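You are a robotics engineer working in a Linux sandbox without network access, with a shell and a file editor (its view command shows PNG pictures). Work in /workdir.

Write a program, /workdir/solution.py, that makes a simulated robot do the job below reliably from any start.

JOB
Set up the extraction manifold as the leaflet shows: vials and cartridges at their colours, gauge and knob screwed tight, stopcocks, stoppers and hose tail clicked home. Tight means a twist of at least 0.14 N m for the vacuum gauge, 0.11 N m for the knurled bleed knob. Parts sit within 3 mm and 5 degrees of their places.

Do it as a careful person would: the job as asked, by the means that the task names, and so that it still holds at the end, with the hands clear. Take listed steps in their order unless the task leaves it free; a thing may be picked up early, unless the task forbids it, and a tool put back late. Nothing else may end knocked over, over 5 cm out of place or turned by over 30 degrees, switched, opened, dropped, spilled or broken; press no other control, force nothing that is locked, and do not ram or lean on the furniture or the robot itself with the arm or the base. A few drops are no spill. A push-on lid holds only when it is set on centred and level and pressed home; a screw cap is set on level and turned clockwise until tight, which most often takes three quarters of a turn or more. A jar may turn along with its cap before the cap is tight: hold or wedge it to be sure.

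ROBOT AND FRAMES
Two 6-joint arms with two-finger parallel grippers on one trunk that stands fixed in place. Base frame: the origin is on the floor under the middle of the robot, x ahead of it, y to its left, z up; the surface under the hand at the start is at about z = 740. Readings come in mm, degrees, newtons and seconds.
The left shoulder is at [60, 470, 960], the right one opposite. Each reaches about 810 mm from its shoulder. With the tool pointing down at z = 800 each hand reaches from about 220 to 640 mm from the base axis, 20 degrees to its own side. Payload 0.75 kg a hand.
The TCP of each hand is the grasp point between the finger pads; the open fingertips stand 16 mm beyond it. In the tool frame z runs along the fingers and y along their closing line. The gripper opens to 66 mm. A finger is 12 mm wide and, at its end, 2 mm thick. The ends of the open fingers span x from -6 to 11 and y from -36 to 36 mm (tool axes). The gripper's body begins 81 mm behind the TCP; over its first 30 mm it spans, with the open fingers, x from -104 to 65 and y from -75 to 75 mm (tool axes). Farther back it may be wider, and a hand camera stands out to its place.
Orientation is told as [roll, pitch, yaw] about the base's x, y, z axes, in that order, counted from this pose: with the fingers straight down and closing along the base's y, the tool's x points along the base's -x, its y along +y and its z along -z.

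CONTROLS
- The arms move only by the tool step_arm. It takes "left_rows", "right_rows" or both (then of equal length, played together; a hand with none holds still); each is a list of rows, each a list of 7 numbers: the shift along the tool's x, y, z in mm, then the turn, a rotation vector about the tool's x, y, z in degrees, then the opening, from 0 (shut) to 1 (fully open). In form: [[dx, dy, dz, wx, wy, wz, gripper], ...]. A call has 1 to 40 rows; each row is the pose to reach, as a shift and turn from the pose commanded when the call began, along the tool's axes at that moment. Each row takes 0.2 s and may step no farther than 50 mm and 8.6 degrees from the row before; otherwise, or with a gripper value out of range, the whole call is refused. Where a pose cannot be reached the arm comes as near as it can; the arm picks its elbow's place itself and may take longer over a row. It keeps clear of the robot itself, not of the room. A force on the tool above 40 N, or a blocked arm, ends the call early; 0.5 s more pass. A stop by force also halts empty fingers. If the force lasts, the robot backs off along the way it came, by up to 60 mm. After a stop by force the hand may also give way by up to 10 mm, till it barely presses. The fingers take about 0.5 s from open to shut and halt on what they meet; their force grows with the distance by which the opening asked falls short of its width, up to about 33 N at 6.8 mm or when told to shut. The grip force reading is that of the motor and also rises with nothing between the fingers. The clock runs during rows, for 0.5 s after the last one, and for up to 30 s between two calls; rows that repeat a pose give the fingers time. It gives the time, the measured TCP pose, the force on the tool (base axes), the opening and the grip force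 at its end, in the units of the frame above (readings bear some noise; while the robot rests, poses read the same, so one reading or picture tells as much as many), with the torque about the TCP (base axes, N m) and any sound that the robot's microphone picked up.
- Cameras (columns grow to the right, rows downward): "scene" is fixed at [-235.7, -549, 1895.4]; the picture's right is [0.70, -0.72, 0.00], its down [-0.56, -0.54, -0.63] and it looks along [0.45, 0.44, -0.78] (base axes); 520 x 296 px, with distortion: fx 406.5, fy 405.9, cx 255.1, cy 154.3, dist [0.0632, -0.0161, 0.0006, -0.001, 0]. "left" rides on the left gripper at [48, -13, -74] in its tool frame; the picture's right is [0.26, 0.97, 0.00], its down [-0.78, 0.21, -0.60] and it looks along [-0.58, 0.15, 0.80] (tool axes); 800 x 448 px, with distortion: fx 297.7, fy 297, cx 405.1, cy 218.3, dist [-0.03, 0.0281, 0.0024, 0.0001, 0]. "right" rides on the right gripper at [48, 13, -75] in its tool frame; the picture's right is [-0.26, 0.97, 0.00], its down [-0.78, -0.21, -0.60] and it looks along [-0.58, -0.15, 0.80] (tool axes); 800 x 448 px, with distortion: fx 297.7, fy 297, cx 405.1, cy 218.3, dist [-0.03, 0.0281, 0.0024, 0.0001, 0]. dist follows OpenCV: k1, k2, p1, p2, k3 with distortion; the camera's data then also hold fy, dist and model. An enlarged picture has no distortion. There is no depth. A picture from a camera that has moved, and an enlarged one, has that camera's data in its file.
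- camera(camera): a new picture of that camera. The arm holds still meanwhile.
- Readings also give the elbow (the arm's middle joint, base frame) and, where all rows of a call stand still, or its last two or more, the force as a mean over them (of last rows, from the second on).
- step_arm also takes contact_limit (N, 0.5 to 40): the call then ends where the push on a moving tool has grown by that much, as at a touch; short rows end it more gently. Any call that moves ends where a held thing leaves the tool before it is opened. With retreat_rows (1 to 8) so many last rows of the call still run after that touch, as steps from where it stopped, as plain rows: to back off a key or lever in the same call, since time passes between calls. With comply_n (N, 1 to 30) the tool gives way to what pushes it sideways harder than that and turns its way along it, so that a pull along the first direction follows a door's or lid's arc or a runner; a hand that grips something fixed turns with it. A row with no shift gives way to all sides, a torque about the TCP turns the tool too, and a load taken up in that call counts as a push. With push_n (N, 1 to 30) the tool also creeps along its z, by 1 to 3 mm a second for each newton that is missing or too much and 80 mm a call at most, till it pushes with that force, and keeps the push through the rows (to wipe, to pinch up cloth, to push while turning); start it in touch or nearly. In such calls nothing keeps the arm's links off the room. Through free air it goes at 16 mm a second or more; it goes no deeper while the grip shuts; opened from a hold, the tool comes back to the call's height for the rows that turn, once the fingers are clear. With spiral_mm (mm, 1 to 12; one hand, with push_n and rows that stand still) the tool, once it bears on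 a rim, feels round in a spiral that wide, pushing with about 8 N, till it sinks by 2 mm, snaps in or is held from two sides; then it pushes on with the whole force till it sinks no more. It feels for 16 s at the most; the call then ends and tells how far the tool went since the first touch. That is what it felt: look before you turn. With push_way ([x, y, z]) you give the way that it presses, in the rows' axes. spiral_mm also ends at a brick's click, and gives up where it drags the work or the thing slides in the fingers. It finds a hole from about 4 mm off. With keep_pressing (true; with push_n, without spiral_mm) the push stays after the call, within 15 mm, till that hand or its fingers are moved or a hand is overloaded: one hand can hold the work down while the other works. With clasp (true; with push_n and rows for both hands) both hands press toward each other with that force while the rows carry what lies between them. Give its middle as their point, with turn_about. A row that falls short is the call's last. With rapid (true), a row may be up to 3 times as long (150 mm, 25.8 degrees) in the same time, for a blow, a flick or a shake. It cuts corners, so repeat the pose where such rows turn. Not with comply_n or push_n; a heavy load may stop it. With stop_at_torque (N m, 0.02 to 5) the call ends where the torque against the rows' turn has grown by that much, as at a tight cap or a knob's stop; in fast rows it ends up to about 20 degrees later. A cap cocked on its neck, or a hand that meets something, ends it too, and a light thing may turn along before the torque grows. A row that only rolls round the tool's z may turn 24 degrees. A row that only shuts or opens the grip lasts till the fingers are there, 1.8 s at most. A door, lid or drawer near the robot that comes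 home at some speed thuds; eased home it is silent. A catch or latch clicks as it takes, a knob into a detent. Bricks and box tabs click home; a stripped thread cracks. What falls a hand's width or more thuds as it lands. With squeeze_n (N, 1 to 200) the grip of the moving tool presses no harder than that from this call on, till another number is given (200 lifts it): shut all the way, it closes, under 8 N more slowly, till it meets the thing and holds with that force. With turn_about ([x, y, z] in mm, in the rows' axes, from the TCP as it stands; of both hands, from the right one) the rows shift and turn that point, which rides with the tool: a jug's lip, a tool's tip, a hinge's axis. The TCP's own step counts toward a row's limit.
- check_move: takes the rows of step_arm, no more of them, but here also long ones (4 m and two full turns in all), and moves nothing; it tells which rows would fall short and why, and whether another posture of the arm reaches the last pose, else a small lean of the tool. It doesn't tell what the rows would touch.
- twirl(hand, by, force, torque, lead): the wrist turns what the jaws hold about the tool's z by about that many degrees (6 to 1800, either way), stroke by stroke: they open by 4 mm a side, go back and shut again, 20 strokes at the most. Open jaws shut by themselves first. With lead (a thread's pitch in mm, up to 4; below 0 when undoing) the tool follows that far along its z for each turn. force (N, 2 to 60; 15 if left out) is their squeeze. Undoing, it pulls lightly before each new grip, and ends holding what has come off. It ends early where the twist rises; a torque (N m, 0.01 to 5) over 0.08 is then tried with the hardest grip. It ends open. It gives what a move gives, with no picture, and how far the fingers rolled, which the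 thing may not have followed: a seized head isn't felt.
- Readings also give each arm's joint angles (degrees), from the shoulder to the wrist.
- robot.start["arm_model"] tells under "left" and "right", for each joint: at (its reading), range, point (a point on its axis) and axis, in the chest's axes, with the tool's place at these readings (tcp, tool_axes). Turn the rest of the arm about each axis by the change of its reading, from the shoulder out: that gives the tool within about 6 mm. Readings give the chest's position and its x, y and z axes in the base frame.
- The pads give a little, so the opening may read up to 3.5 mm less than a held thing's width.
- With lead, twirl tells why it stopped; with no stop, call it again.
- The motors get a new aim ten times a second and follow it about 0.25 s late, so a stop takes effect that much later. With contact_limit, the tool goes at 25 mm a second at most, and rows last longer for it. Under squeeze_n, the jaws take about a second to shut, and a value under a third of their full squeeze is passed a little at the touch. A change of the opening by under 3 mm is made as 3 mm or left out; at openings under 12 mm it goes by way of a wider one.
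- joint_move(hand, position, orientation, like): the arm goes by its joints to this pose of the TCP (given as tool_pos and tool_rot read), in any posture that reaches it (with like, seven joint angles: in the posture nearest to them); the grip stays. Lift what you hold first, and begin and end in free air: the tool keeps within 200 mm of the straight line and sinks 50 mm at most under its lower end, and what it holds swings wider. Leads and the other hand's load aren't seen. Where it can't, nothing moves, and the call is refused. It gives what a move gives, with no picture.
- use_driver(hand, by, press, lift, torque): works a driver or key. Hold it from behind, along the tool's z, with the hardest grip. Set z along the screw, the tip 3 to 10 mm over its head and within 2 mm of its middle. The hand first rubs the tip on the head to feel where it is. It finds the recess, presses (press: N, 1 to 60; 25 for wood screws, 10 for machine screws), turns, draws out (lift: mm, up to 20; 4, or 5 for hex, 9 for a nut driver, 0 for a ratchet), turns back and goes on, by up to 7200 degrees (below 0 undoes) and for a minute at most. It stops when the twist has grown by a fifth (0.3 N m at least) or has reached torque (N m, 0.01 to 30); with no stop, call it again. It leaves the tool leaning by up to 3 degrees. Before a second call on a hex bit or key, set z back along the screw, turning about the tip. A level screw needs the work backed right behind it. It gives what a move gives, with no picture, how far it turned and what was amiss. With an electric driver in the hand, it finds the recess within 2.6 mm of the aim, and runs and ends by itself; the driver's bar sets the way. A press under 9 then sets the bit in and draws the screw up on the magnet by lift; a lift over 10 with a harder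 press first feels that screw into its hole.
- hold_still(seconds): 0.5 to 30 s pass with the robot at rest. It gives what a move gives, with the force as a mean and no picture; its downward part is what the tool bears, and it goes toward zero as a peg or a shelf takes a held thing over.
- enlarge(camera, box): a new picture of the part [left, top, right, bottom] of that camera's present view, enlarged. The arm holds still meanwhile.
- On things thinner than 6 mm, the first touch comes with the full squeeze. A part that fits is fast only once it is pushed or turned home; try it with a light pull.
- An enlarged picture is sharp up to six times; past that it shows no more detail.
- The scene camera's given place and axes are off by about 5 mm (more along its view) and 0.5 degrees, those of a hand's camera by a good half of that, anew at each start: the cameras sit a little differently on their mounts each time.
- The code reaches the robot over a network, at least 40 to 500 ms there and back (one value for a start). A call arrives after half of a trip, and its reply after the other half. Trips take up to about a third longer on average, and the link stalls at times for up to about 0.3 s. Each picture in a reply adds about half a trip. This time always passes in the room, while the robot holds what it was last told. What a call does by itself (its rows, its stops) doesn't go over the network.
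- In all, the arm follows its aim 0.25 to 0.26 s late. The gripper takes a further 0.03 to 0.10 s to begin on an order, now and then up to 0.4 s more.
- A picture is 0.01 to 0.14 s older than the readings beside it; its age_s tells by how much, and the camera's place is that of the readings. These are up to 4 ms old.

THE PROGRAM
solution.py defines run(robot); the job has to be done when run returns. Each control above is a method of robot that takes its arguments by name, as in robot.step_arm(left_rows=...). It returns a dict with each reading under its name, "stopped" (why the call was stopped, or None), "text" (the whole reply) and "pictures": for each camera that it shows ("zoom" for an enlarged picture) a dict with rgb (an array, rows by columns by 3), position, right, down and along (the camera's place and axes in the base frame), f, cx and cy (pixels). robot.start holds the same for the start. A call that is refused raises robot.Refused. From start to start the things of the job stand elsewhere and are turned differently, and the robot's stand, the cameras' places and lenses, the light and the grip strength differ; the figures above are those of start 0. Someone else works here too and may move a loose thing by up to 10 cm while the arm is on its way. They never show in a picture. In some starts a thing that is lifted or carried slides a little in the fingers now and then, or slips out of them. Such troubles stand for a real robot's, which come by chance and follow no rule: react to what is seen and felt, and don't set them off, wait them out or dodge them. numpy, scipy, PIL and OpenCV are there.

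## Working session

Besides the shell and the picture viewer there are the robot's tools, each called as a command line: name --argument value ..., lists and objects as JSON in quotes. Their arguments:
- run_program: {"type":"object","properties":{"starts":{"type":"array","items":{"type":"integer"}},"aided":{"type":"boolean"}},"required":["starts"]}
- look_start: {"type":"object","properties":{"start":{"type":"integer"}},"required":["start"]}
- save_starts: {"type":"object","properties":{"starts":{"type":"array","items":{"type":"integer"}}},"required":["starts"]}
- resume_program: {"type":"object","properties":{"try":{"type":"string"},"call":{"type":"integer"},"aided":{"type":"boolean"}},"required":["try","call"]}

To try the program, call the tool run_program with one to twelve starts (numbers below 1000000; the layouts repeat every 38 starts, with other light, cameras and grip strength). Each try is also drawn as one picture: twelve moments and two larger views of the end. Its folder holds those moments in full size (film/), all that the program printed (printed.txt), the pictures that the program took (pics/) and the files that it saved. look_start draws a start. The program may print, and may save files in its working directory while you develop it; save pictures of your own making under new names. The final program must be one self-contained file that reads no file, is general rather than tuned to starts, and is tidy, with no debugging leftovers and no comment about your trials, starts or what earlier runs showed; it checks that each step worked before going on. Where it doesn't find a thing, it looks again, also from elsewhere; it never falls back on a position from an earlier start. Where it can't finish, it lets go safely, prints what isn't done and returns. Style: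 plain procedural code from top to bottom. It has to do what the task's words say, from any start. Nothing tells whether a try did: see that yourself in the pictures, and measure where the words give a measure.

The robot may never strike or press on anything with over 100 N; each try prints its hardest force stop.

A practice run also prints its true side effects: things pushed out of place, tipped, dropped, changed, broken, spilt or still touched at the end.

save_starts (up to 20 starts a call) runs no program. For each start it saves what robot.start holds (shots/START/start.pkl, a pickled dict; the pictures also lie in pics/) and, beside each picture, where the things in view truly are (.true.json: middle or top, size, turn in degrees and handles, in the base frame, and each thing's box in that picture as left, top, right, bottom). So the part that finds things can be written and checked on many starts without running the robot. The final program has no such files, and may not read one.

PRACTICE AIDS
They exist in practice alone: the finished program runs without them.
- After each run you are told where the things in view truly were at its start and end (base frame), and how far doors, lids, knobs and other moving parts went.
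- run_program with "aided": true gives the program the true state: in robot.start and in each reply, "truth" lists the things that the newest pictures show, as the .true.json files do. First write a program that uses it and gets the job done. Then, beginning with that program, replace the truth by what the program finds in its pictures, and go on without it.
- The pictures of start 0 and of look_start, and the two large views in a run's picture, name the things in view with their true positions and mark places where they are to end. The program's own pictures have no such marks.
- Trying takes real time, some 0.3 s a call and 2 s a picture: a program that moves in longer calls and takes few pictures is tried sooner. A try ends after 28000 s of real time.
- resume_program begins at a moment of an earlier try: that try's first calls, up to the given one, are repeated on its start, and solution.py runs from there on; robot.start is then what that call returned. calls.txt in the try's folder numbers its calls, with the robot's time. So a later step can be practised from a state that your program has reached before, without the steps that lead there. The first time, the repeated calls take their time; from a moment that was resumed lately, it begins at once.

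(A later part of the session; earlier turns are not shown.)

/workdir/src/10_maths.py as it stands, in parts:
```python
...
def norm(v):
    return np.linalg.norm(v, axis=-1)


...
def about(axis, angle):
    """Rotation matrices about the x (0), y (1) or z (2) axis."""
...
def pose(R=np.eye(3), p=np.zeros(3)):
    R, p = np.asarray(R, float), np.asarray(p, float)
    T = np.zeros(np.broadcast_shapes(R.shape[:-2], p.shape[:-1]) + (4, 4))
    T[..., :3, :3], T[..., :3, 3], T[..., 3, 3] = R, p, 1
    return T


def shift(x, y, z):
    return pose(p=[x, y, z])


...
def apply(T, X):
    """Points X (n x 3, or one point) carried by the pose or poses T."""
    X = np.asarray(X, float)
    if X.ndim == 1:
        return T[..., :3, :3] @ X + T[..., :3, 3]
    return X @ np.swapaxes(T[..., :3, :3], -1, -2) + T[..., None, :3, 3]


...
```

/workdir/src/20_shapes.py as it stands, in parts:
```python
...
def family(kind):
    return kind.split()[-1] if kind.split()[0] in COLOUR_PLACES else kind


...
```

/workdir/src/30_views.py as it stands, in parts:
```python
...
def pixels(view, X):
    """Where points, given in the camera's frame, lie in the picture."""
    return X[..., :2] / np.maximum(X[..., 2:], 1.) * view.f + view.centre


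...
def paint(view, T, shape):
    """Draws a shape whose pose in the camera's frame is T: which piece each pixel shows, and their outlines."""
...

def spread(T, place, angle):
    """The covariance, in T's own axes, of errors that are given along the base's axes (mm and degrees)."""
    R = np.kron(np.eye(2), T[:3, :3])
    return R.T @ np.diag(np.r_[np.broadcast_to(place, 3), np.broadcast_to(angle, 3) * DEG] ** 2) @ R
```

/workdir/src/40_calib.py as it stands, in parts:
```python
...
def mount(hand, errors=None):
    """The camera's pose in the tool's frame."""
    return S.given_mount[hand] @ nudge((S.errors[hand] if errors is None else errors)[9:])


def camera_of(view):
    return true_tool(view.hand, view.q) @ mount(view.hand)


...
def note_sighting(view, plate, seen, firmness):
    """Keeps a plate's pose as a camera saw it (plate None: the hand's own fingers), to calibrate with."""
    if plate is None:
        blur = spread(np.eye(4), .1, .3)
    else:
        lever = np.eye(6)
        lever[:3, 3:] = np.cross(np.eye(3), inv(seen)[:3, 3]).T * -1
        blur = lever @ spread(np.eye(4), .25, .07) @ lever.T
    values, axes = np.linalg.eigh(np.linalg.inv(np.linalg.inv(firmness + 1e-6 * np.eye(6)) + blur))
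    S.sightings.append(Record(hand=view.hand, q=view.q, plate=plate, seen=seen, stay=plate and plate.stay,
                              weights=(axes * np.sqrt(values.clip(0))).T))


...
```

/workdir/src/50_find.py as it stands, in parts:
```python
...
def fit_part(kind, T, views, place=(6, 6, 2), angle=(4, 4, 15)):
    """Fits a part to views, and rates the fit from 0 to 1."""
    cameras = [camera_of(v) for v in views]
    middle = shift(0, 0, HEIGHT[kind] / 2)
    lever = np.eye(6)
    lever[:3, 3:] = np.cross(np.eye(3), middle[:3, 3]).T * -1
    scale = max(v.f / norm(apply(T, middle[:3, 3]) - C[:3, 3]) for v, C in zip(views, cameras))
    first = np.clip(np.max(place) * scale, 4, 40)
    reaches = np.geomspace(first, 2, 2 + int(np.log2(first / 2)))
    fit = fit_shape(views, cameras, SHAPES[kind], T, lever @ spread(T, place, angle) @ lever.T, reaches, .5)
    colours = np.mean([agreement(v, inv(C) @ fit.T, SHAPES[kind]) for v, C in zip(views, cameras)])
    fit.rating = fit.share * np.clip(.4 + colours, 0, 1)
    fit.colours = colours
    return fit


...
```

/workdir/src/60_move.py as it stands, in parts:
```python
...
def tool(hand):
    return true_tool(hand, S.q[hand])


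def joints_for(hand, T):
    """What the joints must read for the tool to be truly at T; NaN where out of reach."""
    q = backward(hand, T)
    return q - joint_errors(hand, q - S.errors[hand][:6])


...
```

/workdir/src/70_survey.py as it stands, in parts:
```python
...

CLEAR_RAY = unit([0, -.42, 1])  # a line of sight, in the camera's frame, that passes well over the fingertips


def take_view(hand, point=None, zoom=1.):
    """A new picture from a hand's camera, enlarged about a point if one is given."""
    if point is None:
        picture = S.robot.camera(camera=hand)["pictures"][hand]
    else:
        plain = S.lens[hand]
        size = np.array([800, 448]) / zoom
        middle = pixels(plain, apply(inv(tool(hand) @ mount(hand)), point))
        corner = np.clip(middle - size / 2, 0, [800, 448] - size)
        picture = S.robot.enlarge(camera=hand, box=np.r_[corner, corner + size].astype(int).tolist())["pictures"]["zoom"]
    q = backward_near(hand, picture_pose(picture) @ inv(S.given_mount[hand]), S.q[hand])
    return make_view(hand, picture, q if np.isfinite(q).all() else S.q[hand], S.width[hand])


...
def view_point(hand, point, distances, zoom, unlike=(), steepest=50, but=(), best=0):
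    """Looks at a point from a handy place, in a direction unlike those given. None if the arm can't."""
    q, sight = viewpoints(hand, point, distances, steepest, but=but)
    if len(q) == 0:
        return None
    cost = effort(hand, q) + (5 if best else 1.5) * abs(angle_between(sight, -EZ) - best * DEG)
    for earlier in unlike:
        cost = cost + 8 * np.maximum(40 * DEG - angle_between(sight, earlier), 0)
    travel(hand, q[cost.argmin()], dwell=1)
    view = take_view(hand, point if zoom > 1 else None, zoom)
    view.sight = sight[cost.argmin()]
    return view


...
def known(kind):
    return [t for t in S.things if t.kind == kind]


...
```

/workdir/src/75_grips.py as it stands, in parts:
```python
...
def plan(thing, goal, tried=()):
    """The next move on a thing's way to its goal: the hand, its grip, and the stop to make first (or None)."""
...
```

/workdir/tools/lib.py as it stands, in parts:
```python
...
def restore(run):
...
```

View /workdir/v/m.png

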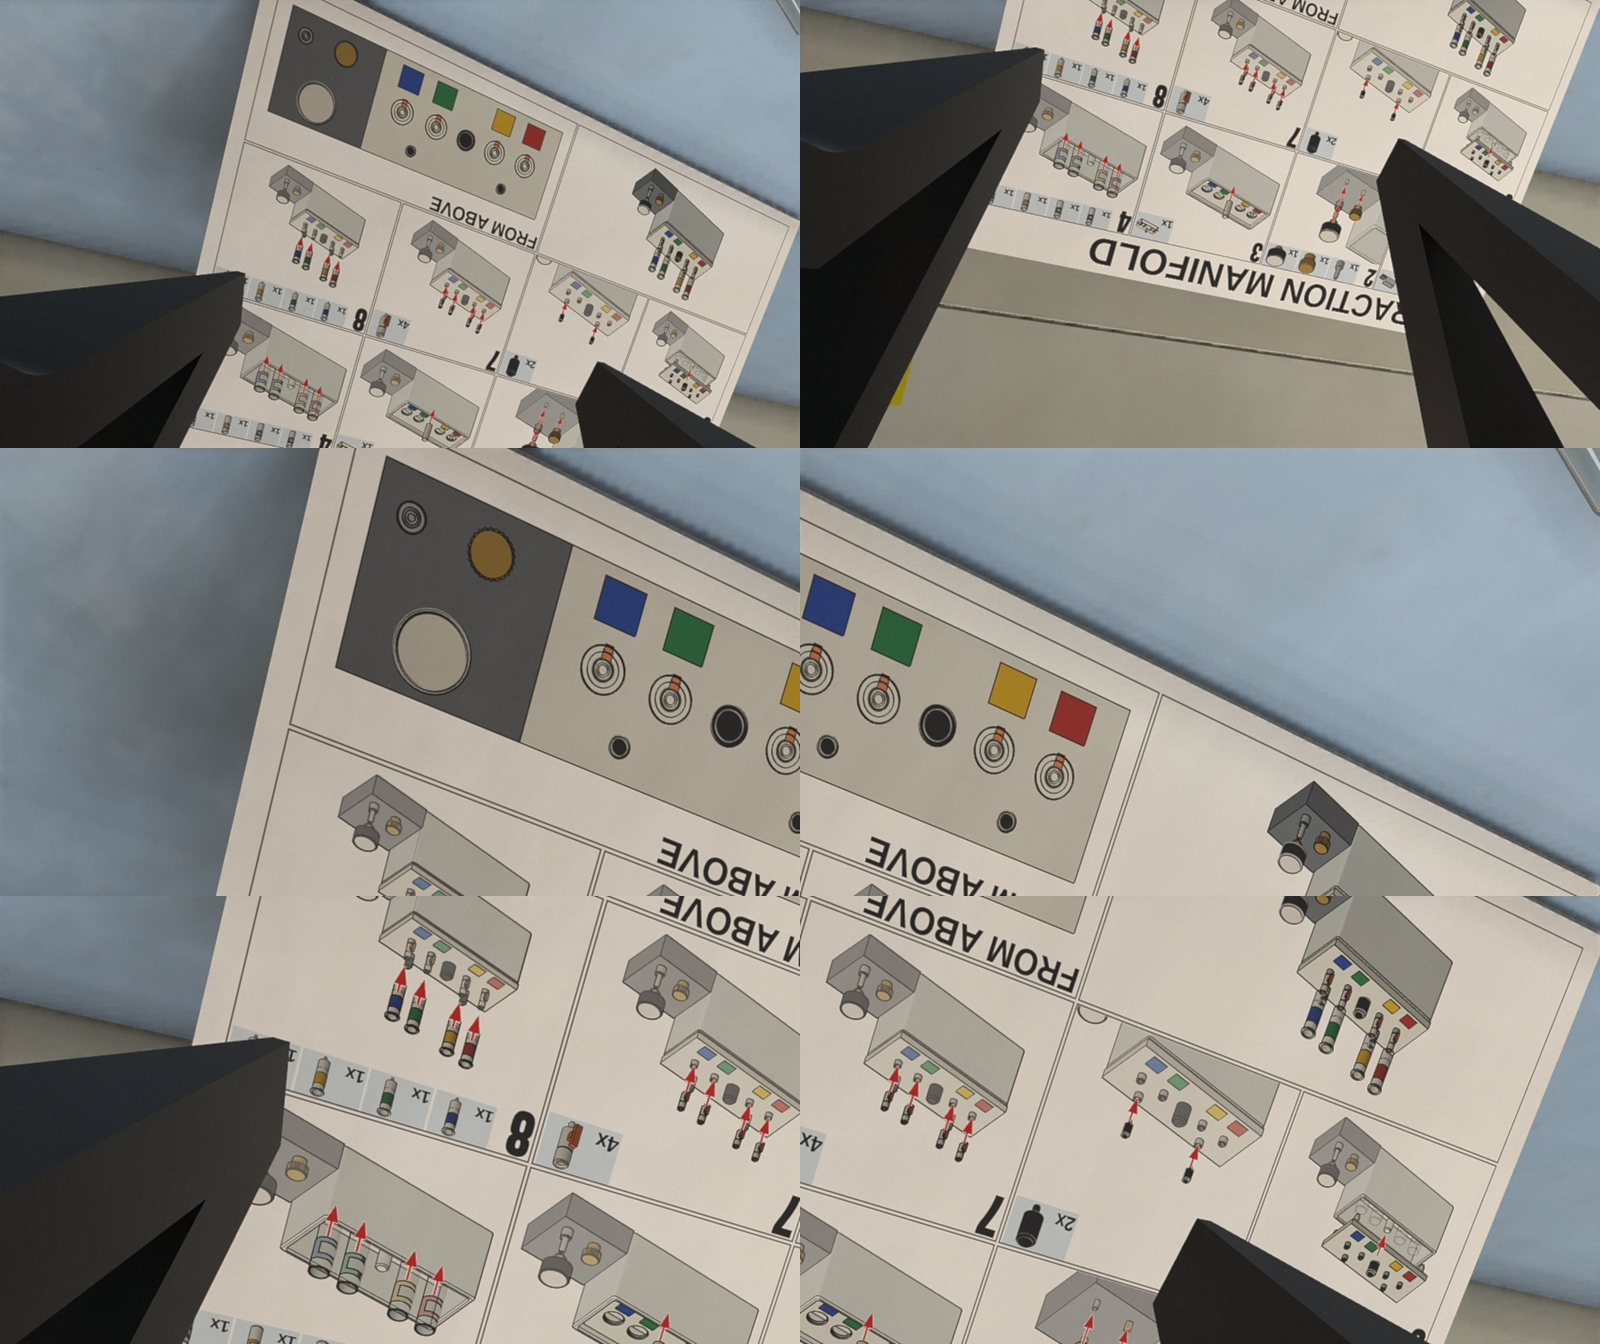

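```bash
cd /workdir && cat > tools/t_plan.py <<'E'
import sys; sys.path.insert(0,'/workdir/tools')
from lib import *
import lib
def goal_of(t,k):
    C=known('chamber')[0].T; f=family(t.kind); col=t.kind.split()[0]
    if f in STUDS: return Record(T=C@shift(*STUDS[f],BLOCK_TOP),lift=25)
    if f=='carrier': return Record(T=C@shift(0,0,5),lift=125)
    if f=='vial': return Record(T=C@shift(*PORTS[col],9),lift=120)
    V=C@shift(0,0,RIM-COVER_UNDERSIDE)
    if f=='cover': return Record(T=V,lift=40)
    if f=='stopper': return Record(T=V@shift(*SPARE_PORTS[k],PORT_TOP-8),lift=25)
    if f=='stopcock': return Record(T=V@shift(*list(PORTS.values())[k],PORT_TOP-8),lift=25)
    return Record(T=V@shift(*PORTS[col],PORT_TOP-8+38-10),lift=25)
ORDER=['hose tail','knob','gauge','carrier','vial','cover','stopper','stopcock','cartridge']
def play():
    for h in HANDS: S.q[h]=joints_for(h,pose(about(2,SIDE[h]*.5)@TOOL_DOWN,PARKING[h]))
    for f in ORDER:
        for k,t in enumerate([t for t in S.things if family(t.kind)==f]):
            g=goal_of(t,k)
            for n in range(5):
                t0=time.time()
                try: m=plan(t,g)
                except Trouble as e: print('   !!!!',t.kind,e,getattr(t,'mode',Record(name='')).name,t.T[:3,3]); t.T=g.T; break
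                print('     ',getattr(t,'mode',Record(name='')).name,t.T[:3,3].round(),round(time.time()-t0,1),'s')
                if m.stop: t.T=m.stop.T; t.mode=m.stop.mode
                else: t.T=g.T; break
if __name__=='__main__':
    for n in sys.argv[1:]:
        restore(f'W_start{n}'); S.grips={}; S.load=dict.fromkeys(HANDS,0.); print('=====',n); play()
E
python tools/t_plan.py 0
```

```text
===== 0
0 plan hose tail right tilt -90 height 7.25 grip 2.02 take 3.08 total 18.02 direct inf ('leaning', array([341.,  -8., 750.]))
      lying [271. -66. 766.] 10.2 s
0 plan hose tail left tilt -60 height 11.00 grip 1.95 take 4.37 total 9.98 direct 9.98 None
      leaning [341.  -8. 750.] 0.8 s
0 plan knob left tilt 40 height 20.00 grip 1.48 take 3.37 total 5.34 direct 5.34 None
      upright [ 283. -168.  759.] 0.5 s
0 plan gauge right tilt 140 height 23.40 grip 1.05 take 2.29 total 18.13 direct inf ('lying', array([ 292., -130.,  781.]))
      inverted [ 247. -290.  777.] 11.9 s
0 plan gauge left tilt -60 height 33.00 grip 1.95 take 4.97 total 9.47 direct 9.47 None
      lying [ 292. -130.  781.] 0.8 s
0 plan carrier left tilt 0 height 76.00 grip 0.68 take 1.05 total 1.83 direct 1.83 None
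       [279. 526. 740.] 1.4 s
0 plan red vial left tilt 0 height 83.00 grip 0.98 take 1.39 total 2.55 direct 2.55 None
      upright [377. 505. 740.] 1.8 s
0 plan yellow vial left tilt 0 height 71.00 grip 0.63 take 0.98 total 2.45 direct 2.45 None
      upright [405. 663. 740.] 1.3 s
0 plan blue vial left tilt 0 height 71.00 grip 0.63 take 0.99 total 2.46 direct 2.46 None
      upright [441. 545. 740.] 1.5 s
0 plan green vial left tilt 0 height 71.00 grip 0.63 take 0.98 total 2.45 direct 2.45 None
      upright [391. 412. 740.] 1.8 s
0 plan cover left tilt 10 height 50.75 grip 0.89 take 1.27 total 1.71 direct 1.71 None
       [615. 547. 739.] 0.8 s
0 plan stopper right tilt 20 height 21.50 grip 1.41 take 2.55 total 3.58 direct 3.58 None
      plugged [326. -77. 751.] 1.0 s
0 plan stopper left tilt 30 height 21.50 grip 1.36 take 2.64 total 3.92 direct 3.92 None
      plugged [ 323. -121.  751.] 0.8 s
0 plan stopcock right tilt 20 height 34.50 grip 1.41 take 3.57 total 4.33 direct 4.33 None
      plugged [386. -82. 751.] 2.4 s
0 plan stopcock right tilt 30 height 34.50 grip 1.36 take 2.56 total 3.96 direct 3.96 None
      plugged [ 380. -169.  751.] 1.1 s
0 plan stopcock right tilt 50 height 29.80 grip 2.01 take 3.75 total 9.83 direct 9.83 None
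      lying [ 565. -329.  747.] 0.9 s
0 plan stopcock left tilt 30 height 34.50 grip 1.36 take 3.63 total 5.11 direct 5.11 None
      plugged [ 383. -125.  751.] 1.1 s
0 plan red cartridge right tilt 20 height 25.00 grip 0.70 take 1.58 total 2.41 direct 2.41 None
      plugged [ 444. -129.  750.] 1.3 s
0 plan green cartridge right tilt -60 height 66.67 grip 2.04 take 4.53 total 10.75 direct 10.75 None
      upright [547. -92. 741.] 0.7 s
0 plan blue cartridge right tilt 10 height 33.33 grip 0.63 take 1.06 total 5.47 direct inf ('plugged', array([326., -77., 749.]))
      upright [ 538. -160.  742.] 1.4 s
0 plan blue cartridge left tilt 30 height 33.33 grip 0.59 take 1.52 total 2.79 direct 2.79 None
      plugged [326. -77. 749.] 0.6 s
0 plan yellow cartridge right tilt 40 height 41.67 grip 0.82 take 1.79 total 4.39 direct 4.39 None
      upright [ 667. -170.  740.] 0.4 s
```

```bash
cd /workdir && python - <<'E'
import re
def sub(f,a,b,n=1):
    s=open(f).read(); assert s.count(a)>=1,(f,a); open(f,'w').write(s.replace(a,b) if n==0 else s.replace(a,b,n))
sub('src/30_views.py','''def spread(T, place, angle):
    """The covariance, in T's own axes, of errors that are given along the base's axes (mm and degrees)."""
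    R = np.kron(np.eye(2), T[:3, :3])
    return R.T @ np.diag(np.r_[np.broadcast_to(place, 3), np.broadcast_to(angle, 3) * DEG] ** 2) @ R
''','''def spread(T, place, angle, pivot=np.zeros(3)):
    """The covariance, in T's own axes, of shifts (mm) and turns about a pivot (degrees) along the axes that T is given in."""
    lever = np.eye(6)
    lever[:3, 3:] = np.cross(np.eye(3), pivot)
    R = lever @ np.kron(np.eye(2), T[:3, :3].T)
    return R @ np.diag(np.r_[np.broadcast_to(place, 3), np.broadcast_to(angle, 3) * DEG] ** 2) @ R.T


def masked(view, things):
    """The view with all that the things cover marked as hidden."""
    camera, hidden = inv(camera_of(view)), view.hidden
    for thing in things:
        hidden = hidden | cv2.dilate(np.minimum(paint(view, camera @ thing.T, thing.shape)[0], 1), np.ones((9, 9), np.uint8))
    return Record(**{**vars(view), "hidden": hidden, "maps": {}})
''')
sub('src/40_calib.py','''    if plate is None:
        blur = spread(np.eye(4), .1, .3)
    else:
        lever = np.eye(6)
        lever[:3, 3:] = np.cross(np.eye(3), inv(seen)[:3, 3]).T * -1
        blur = lever @ spread(np.eye(4), .25, .07) @ lever.T
''','''    blur = spread(np.eye(4), .25, .07, inv(seen)[:3, 3]) if plate else spread(np.eye(4), .1, .3)
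''')
sub('src/50_find.py','''    middle = shift(0, 0, HEIGHT[kind] / 2)
    lever = np.eye(6)
    lever[:3, 3:] = np.cross(np.eye(3), middle[:3, 3]).T * -1
    scale = max(v.f / norm(apply(T, middle[:3, 3]) - C[:3, 3]) for v, C in zip(views, cameras))
''','''    middle = EZ * HEIGHT[kind] / 2
    scale = max(v.f / norm(apply(T, middle) - C[:3, 3]) for v, C in zip(views, cameras))
''')
sub('src/50_find.py','lever @ spread(T, place, angle) @ lever.T, reaches','spread(T, place, angle, middle), reaches')
sub('src/70_survey.py','''def take_view(hand, point=None, zoom=1.):
    """A new picture from a hand's camera, enlarged about a point if one is given."""
    if point is None:
        picture = S.robot.camera(camera=hand)["pictures"][hand]
    else:
        plain = S.lens[hand]
        size = np.array([800, 448]) / zoom
        middle = pixels(plain, apply(inv(tool(hand) @ mount(hand)), point))
        corner = np.clip(middle - size / 2, 0, [800, 448] - size)
''','''def take_view(hand, points, zoom):
    """A new picture from a hand's camera, enlarged up to so many times about one or more points."""
    uv = pixels(S.lens[hand], apply(inv(tool(hand) @ mount(hand)), np.atleast_2d(points)))
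    zoom = min(zoom, *(.72 * PICTURE / (np.ptp(uv, axis=0) + 1)))
    if zoom < 1.15:
        picture = S.robot.camera(camera=hand)["pictures"][hand]
    else:
        size = PICTURE / zoom
        corner = np.clip((uv.min(0) + uv.max(0) - size) / 2, 0, PICTURE - size)
''')
sub('src/70_survey.py','CLEAR_RAY = unit','PICTURE = np.array([800, 448])\nCLEAR_RAY = unit')
sub('src/70_survey.py','take_view(hand, point if zoom > 1 else None, zoom)','take_view(hand, point, zoom)')
E
python - <<'E'
import numpy as np
p=np.array([1.,2,3]); print(np.cross(np.eye(3),p).T*-1-np.cross(np.eye(3),p))
E
grep -n "sound" -r runs/017_start0/calls.txt runs/017_start0/printed.txt | head -3; python - <<'E'
import pickle,sys
sys.path.insert(0,'/workdir/tools')
D=pickle.load(open('/workdir/runs/017_start0/log.pkl','rb'))
ks=set()
for l in D['log']: ks|=set(l[2])
print(ks)
from collections import Counter
import re
c=Counter(re.sub(r'[-\d.]+','#',x) for l in D['log'] for x in l[2].get('text','').split('\n') if not x.startswith(('left_','right_','chest','truth')))
for k,v in c.most_common(20): print(v,k[:300])
E
```

```text
[[-0.  0.  0.]
 [ 0. -0.  0.]
 [ 0.  0. -0.]]
{'stops so far', 'right_torque', 'text', 'right_grasp_force', 'left_tool_pos', "left joints allow a turn about the tool's z of", 'chest axes', "right joints allow a turn about the tool's z of", 'left_grasp_force', 'left_width', 'right_mean force', 'right_elbow', 'left_torque', 'left_contact_force', 'right_tool_rot', 'left_elbow', 'right_joint angles', 'chest position', 'time_s', 'left_mean force', 'stopped', 'left_joint angles', 'right_tool_pos', 'right_contact_force', 'stopped in row 5 (right hand)', 'truth', 'left_tool_rot', 'right_width'}
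37 time_s: #
28 right joints allow a turn about the tool's z of: [#, #]
5 stops so far: #, the hardest at # N
1 left joints allow a turn about the tool's z of: [#, #]
1 stopped in row # (right hand): the force on the tool passed its limit at # N (the readings are from after the stop); the commanded pose is now the measured one
```

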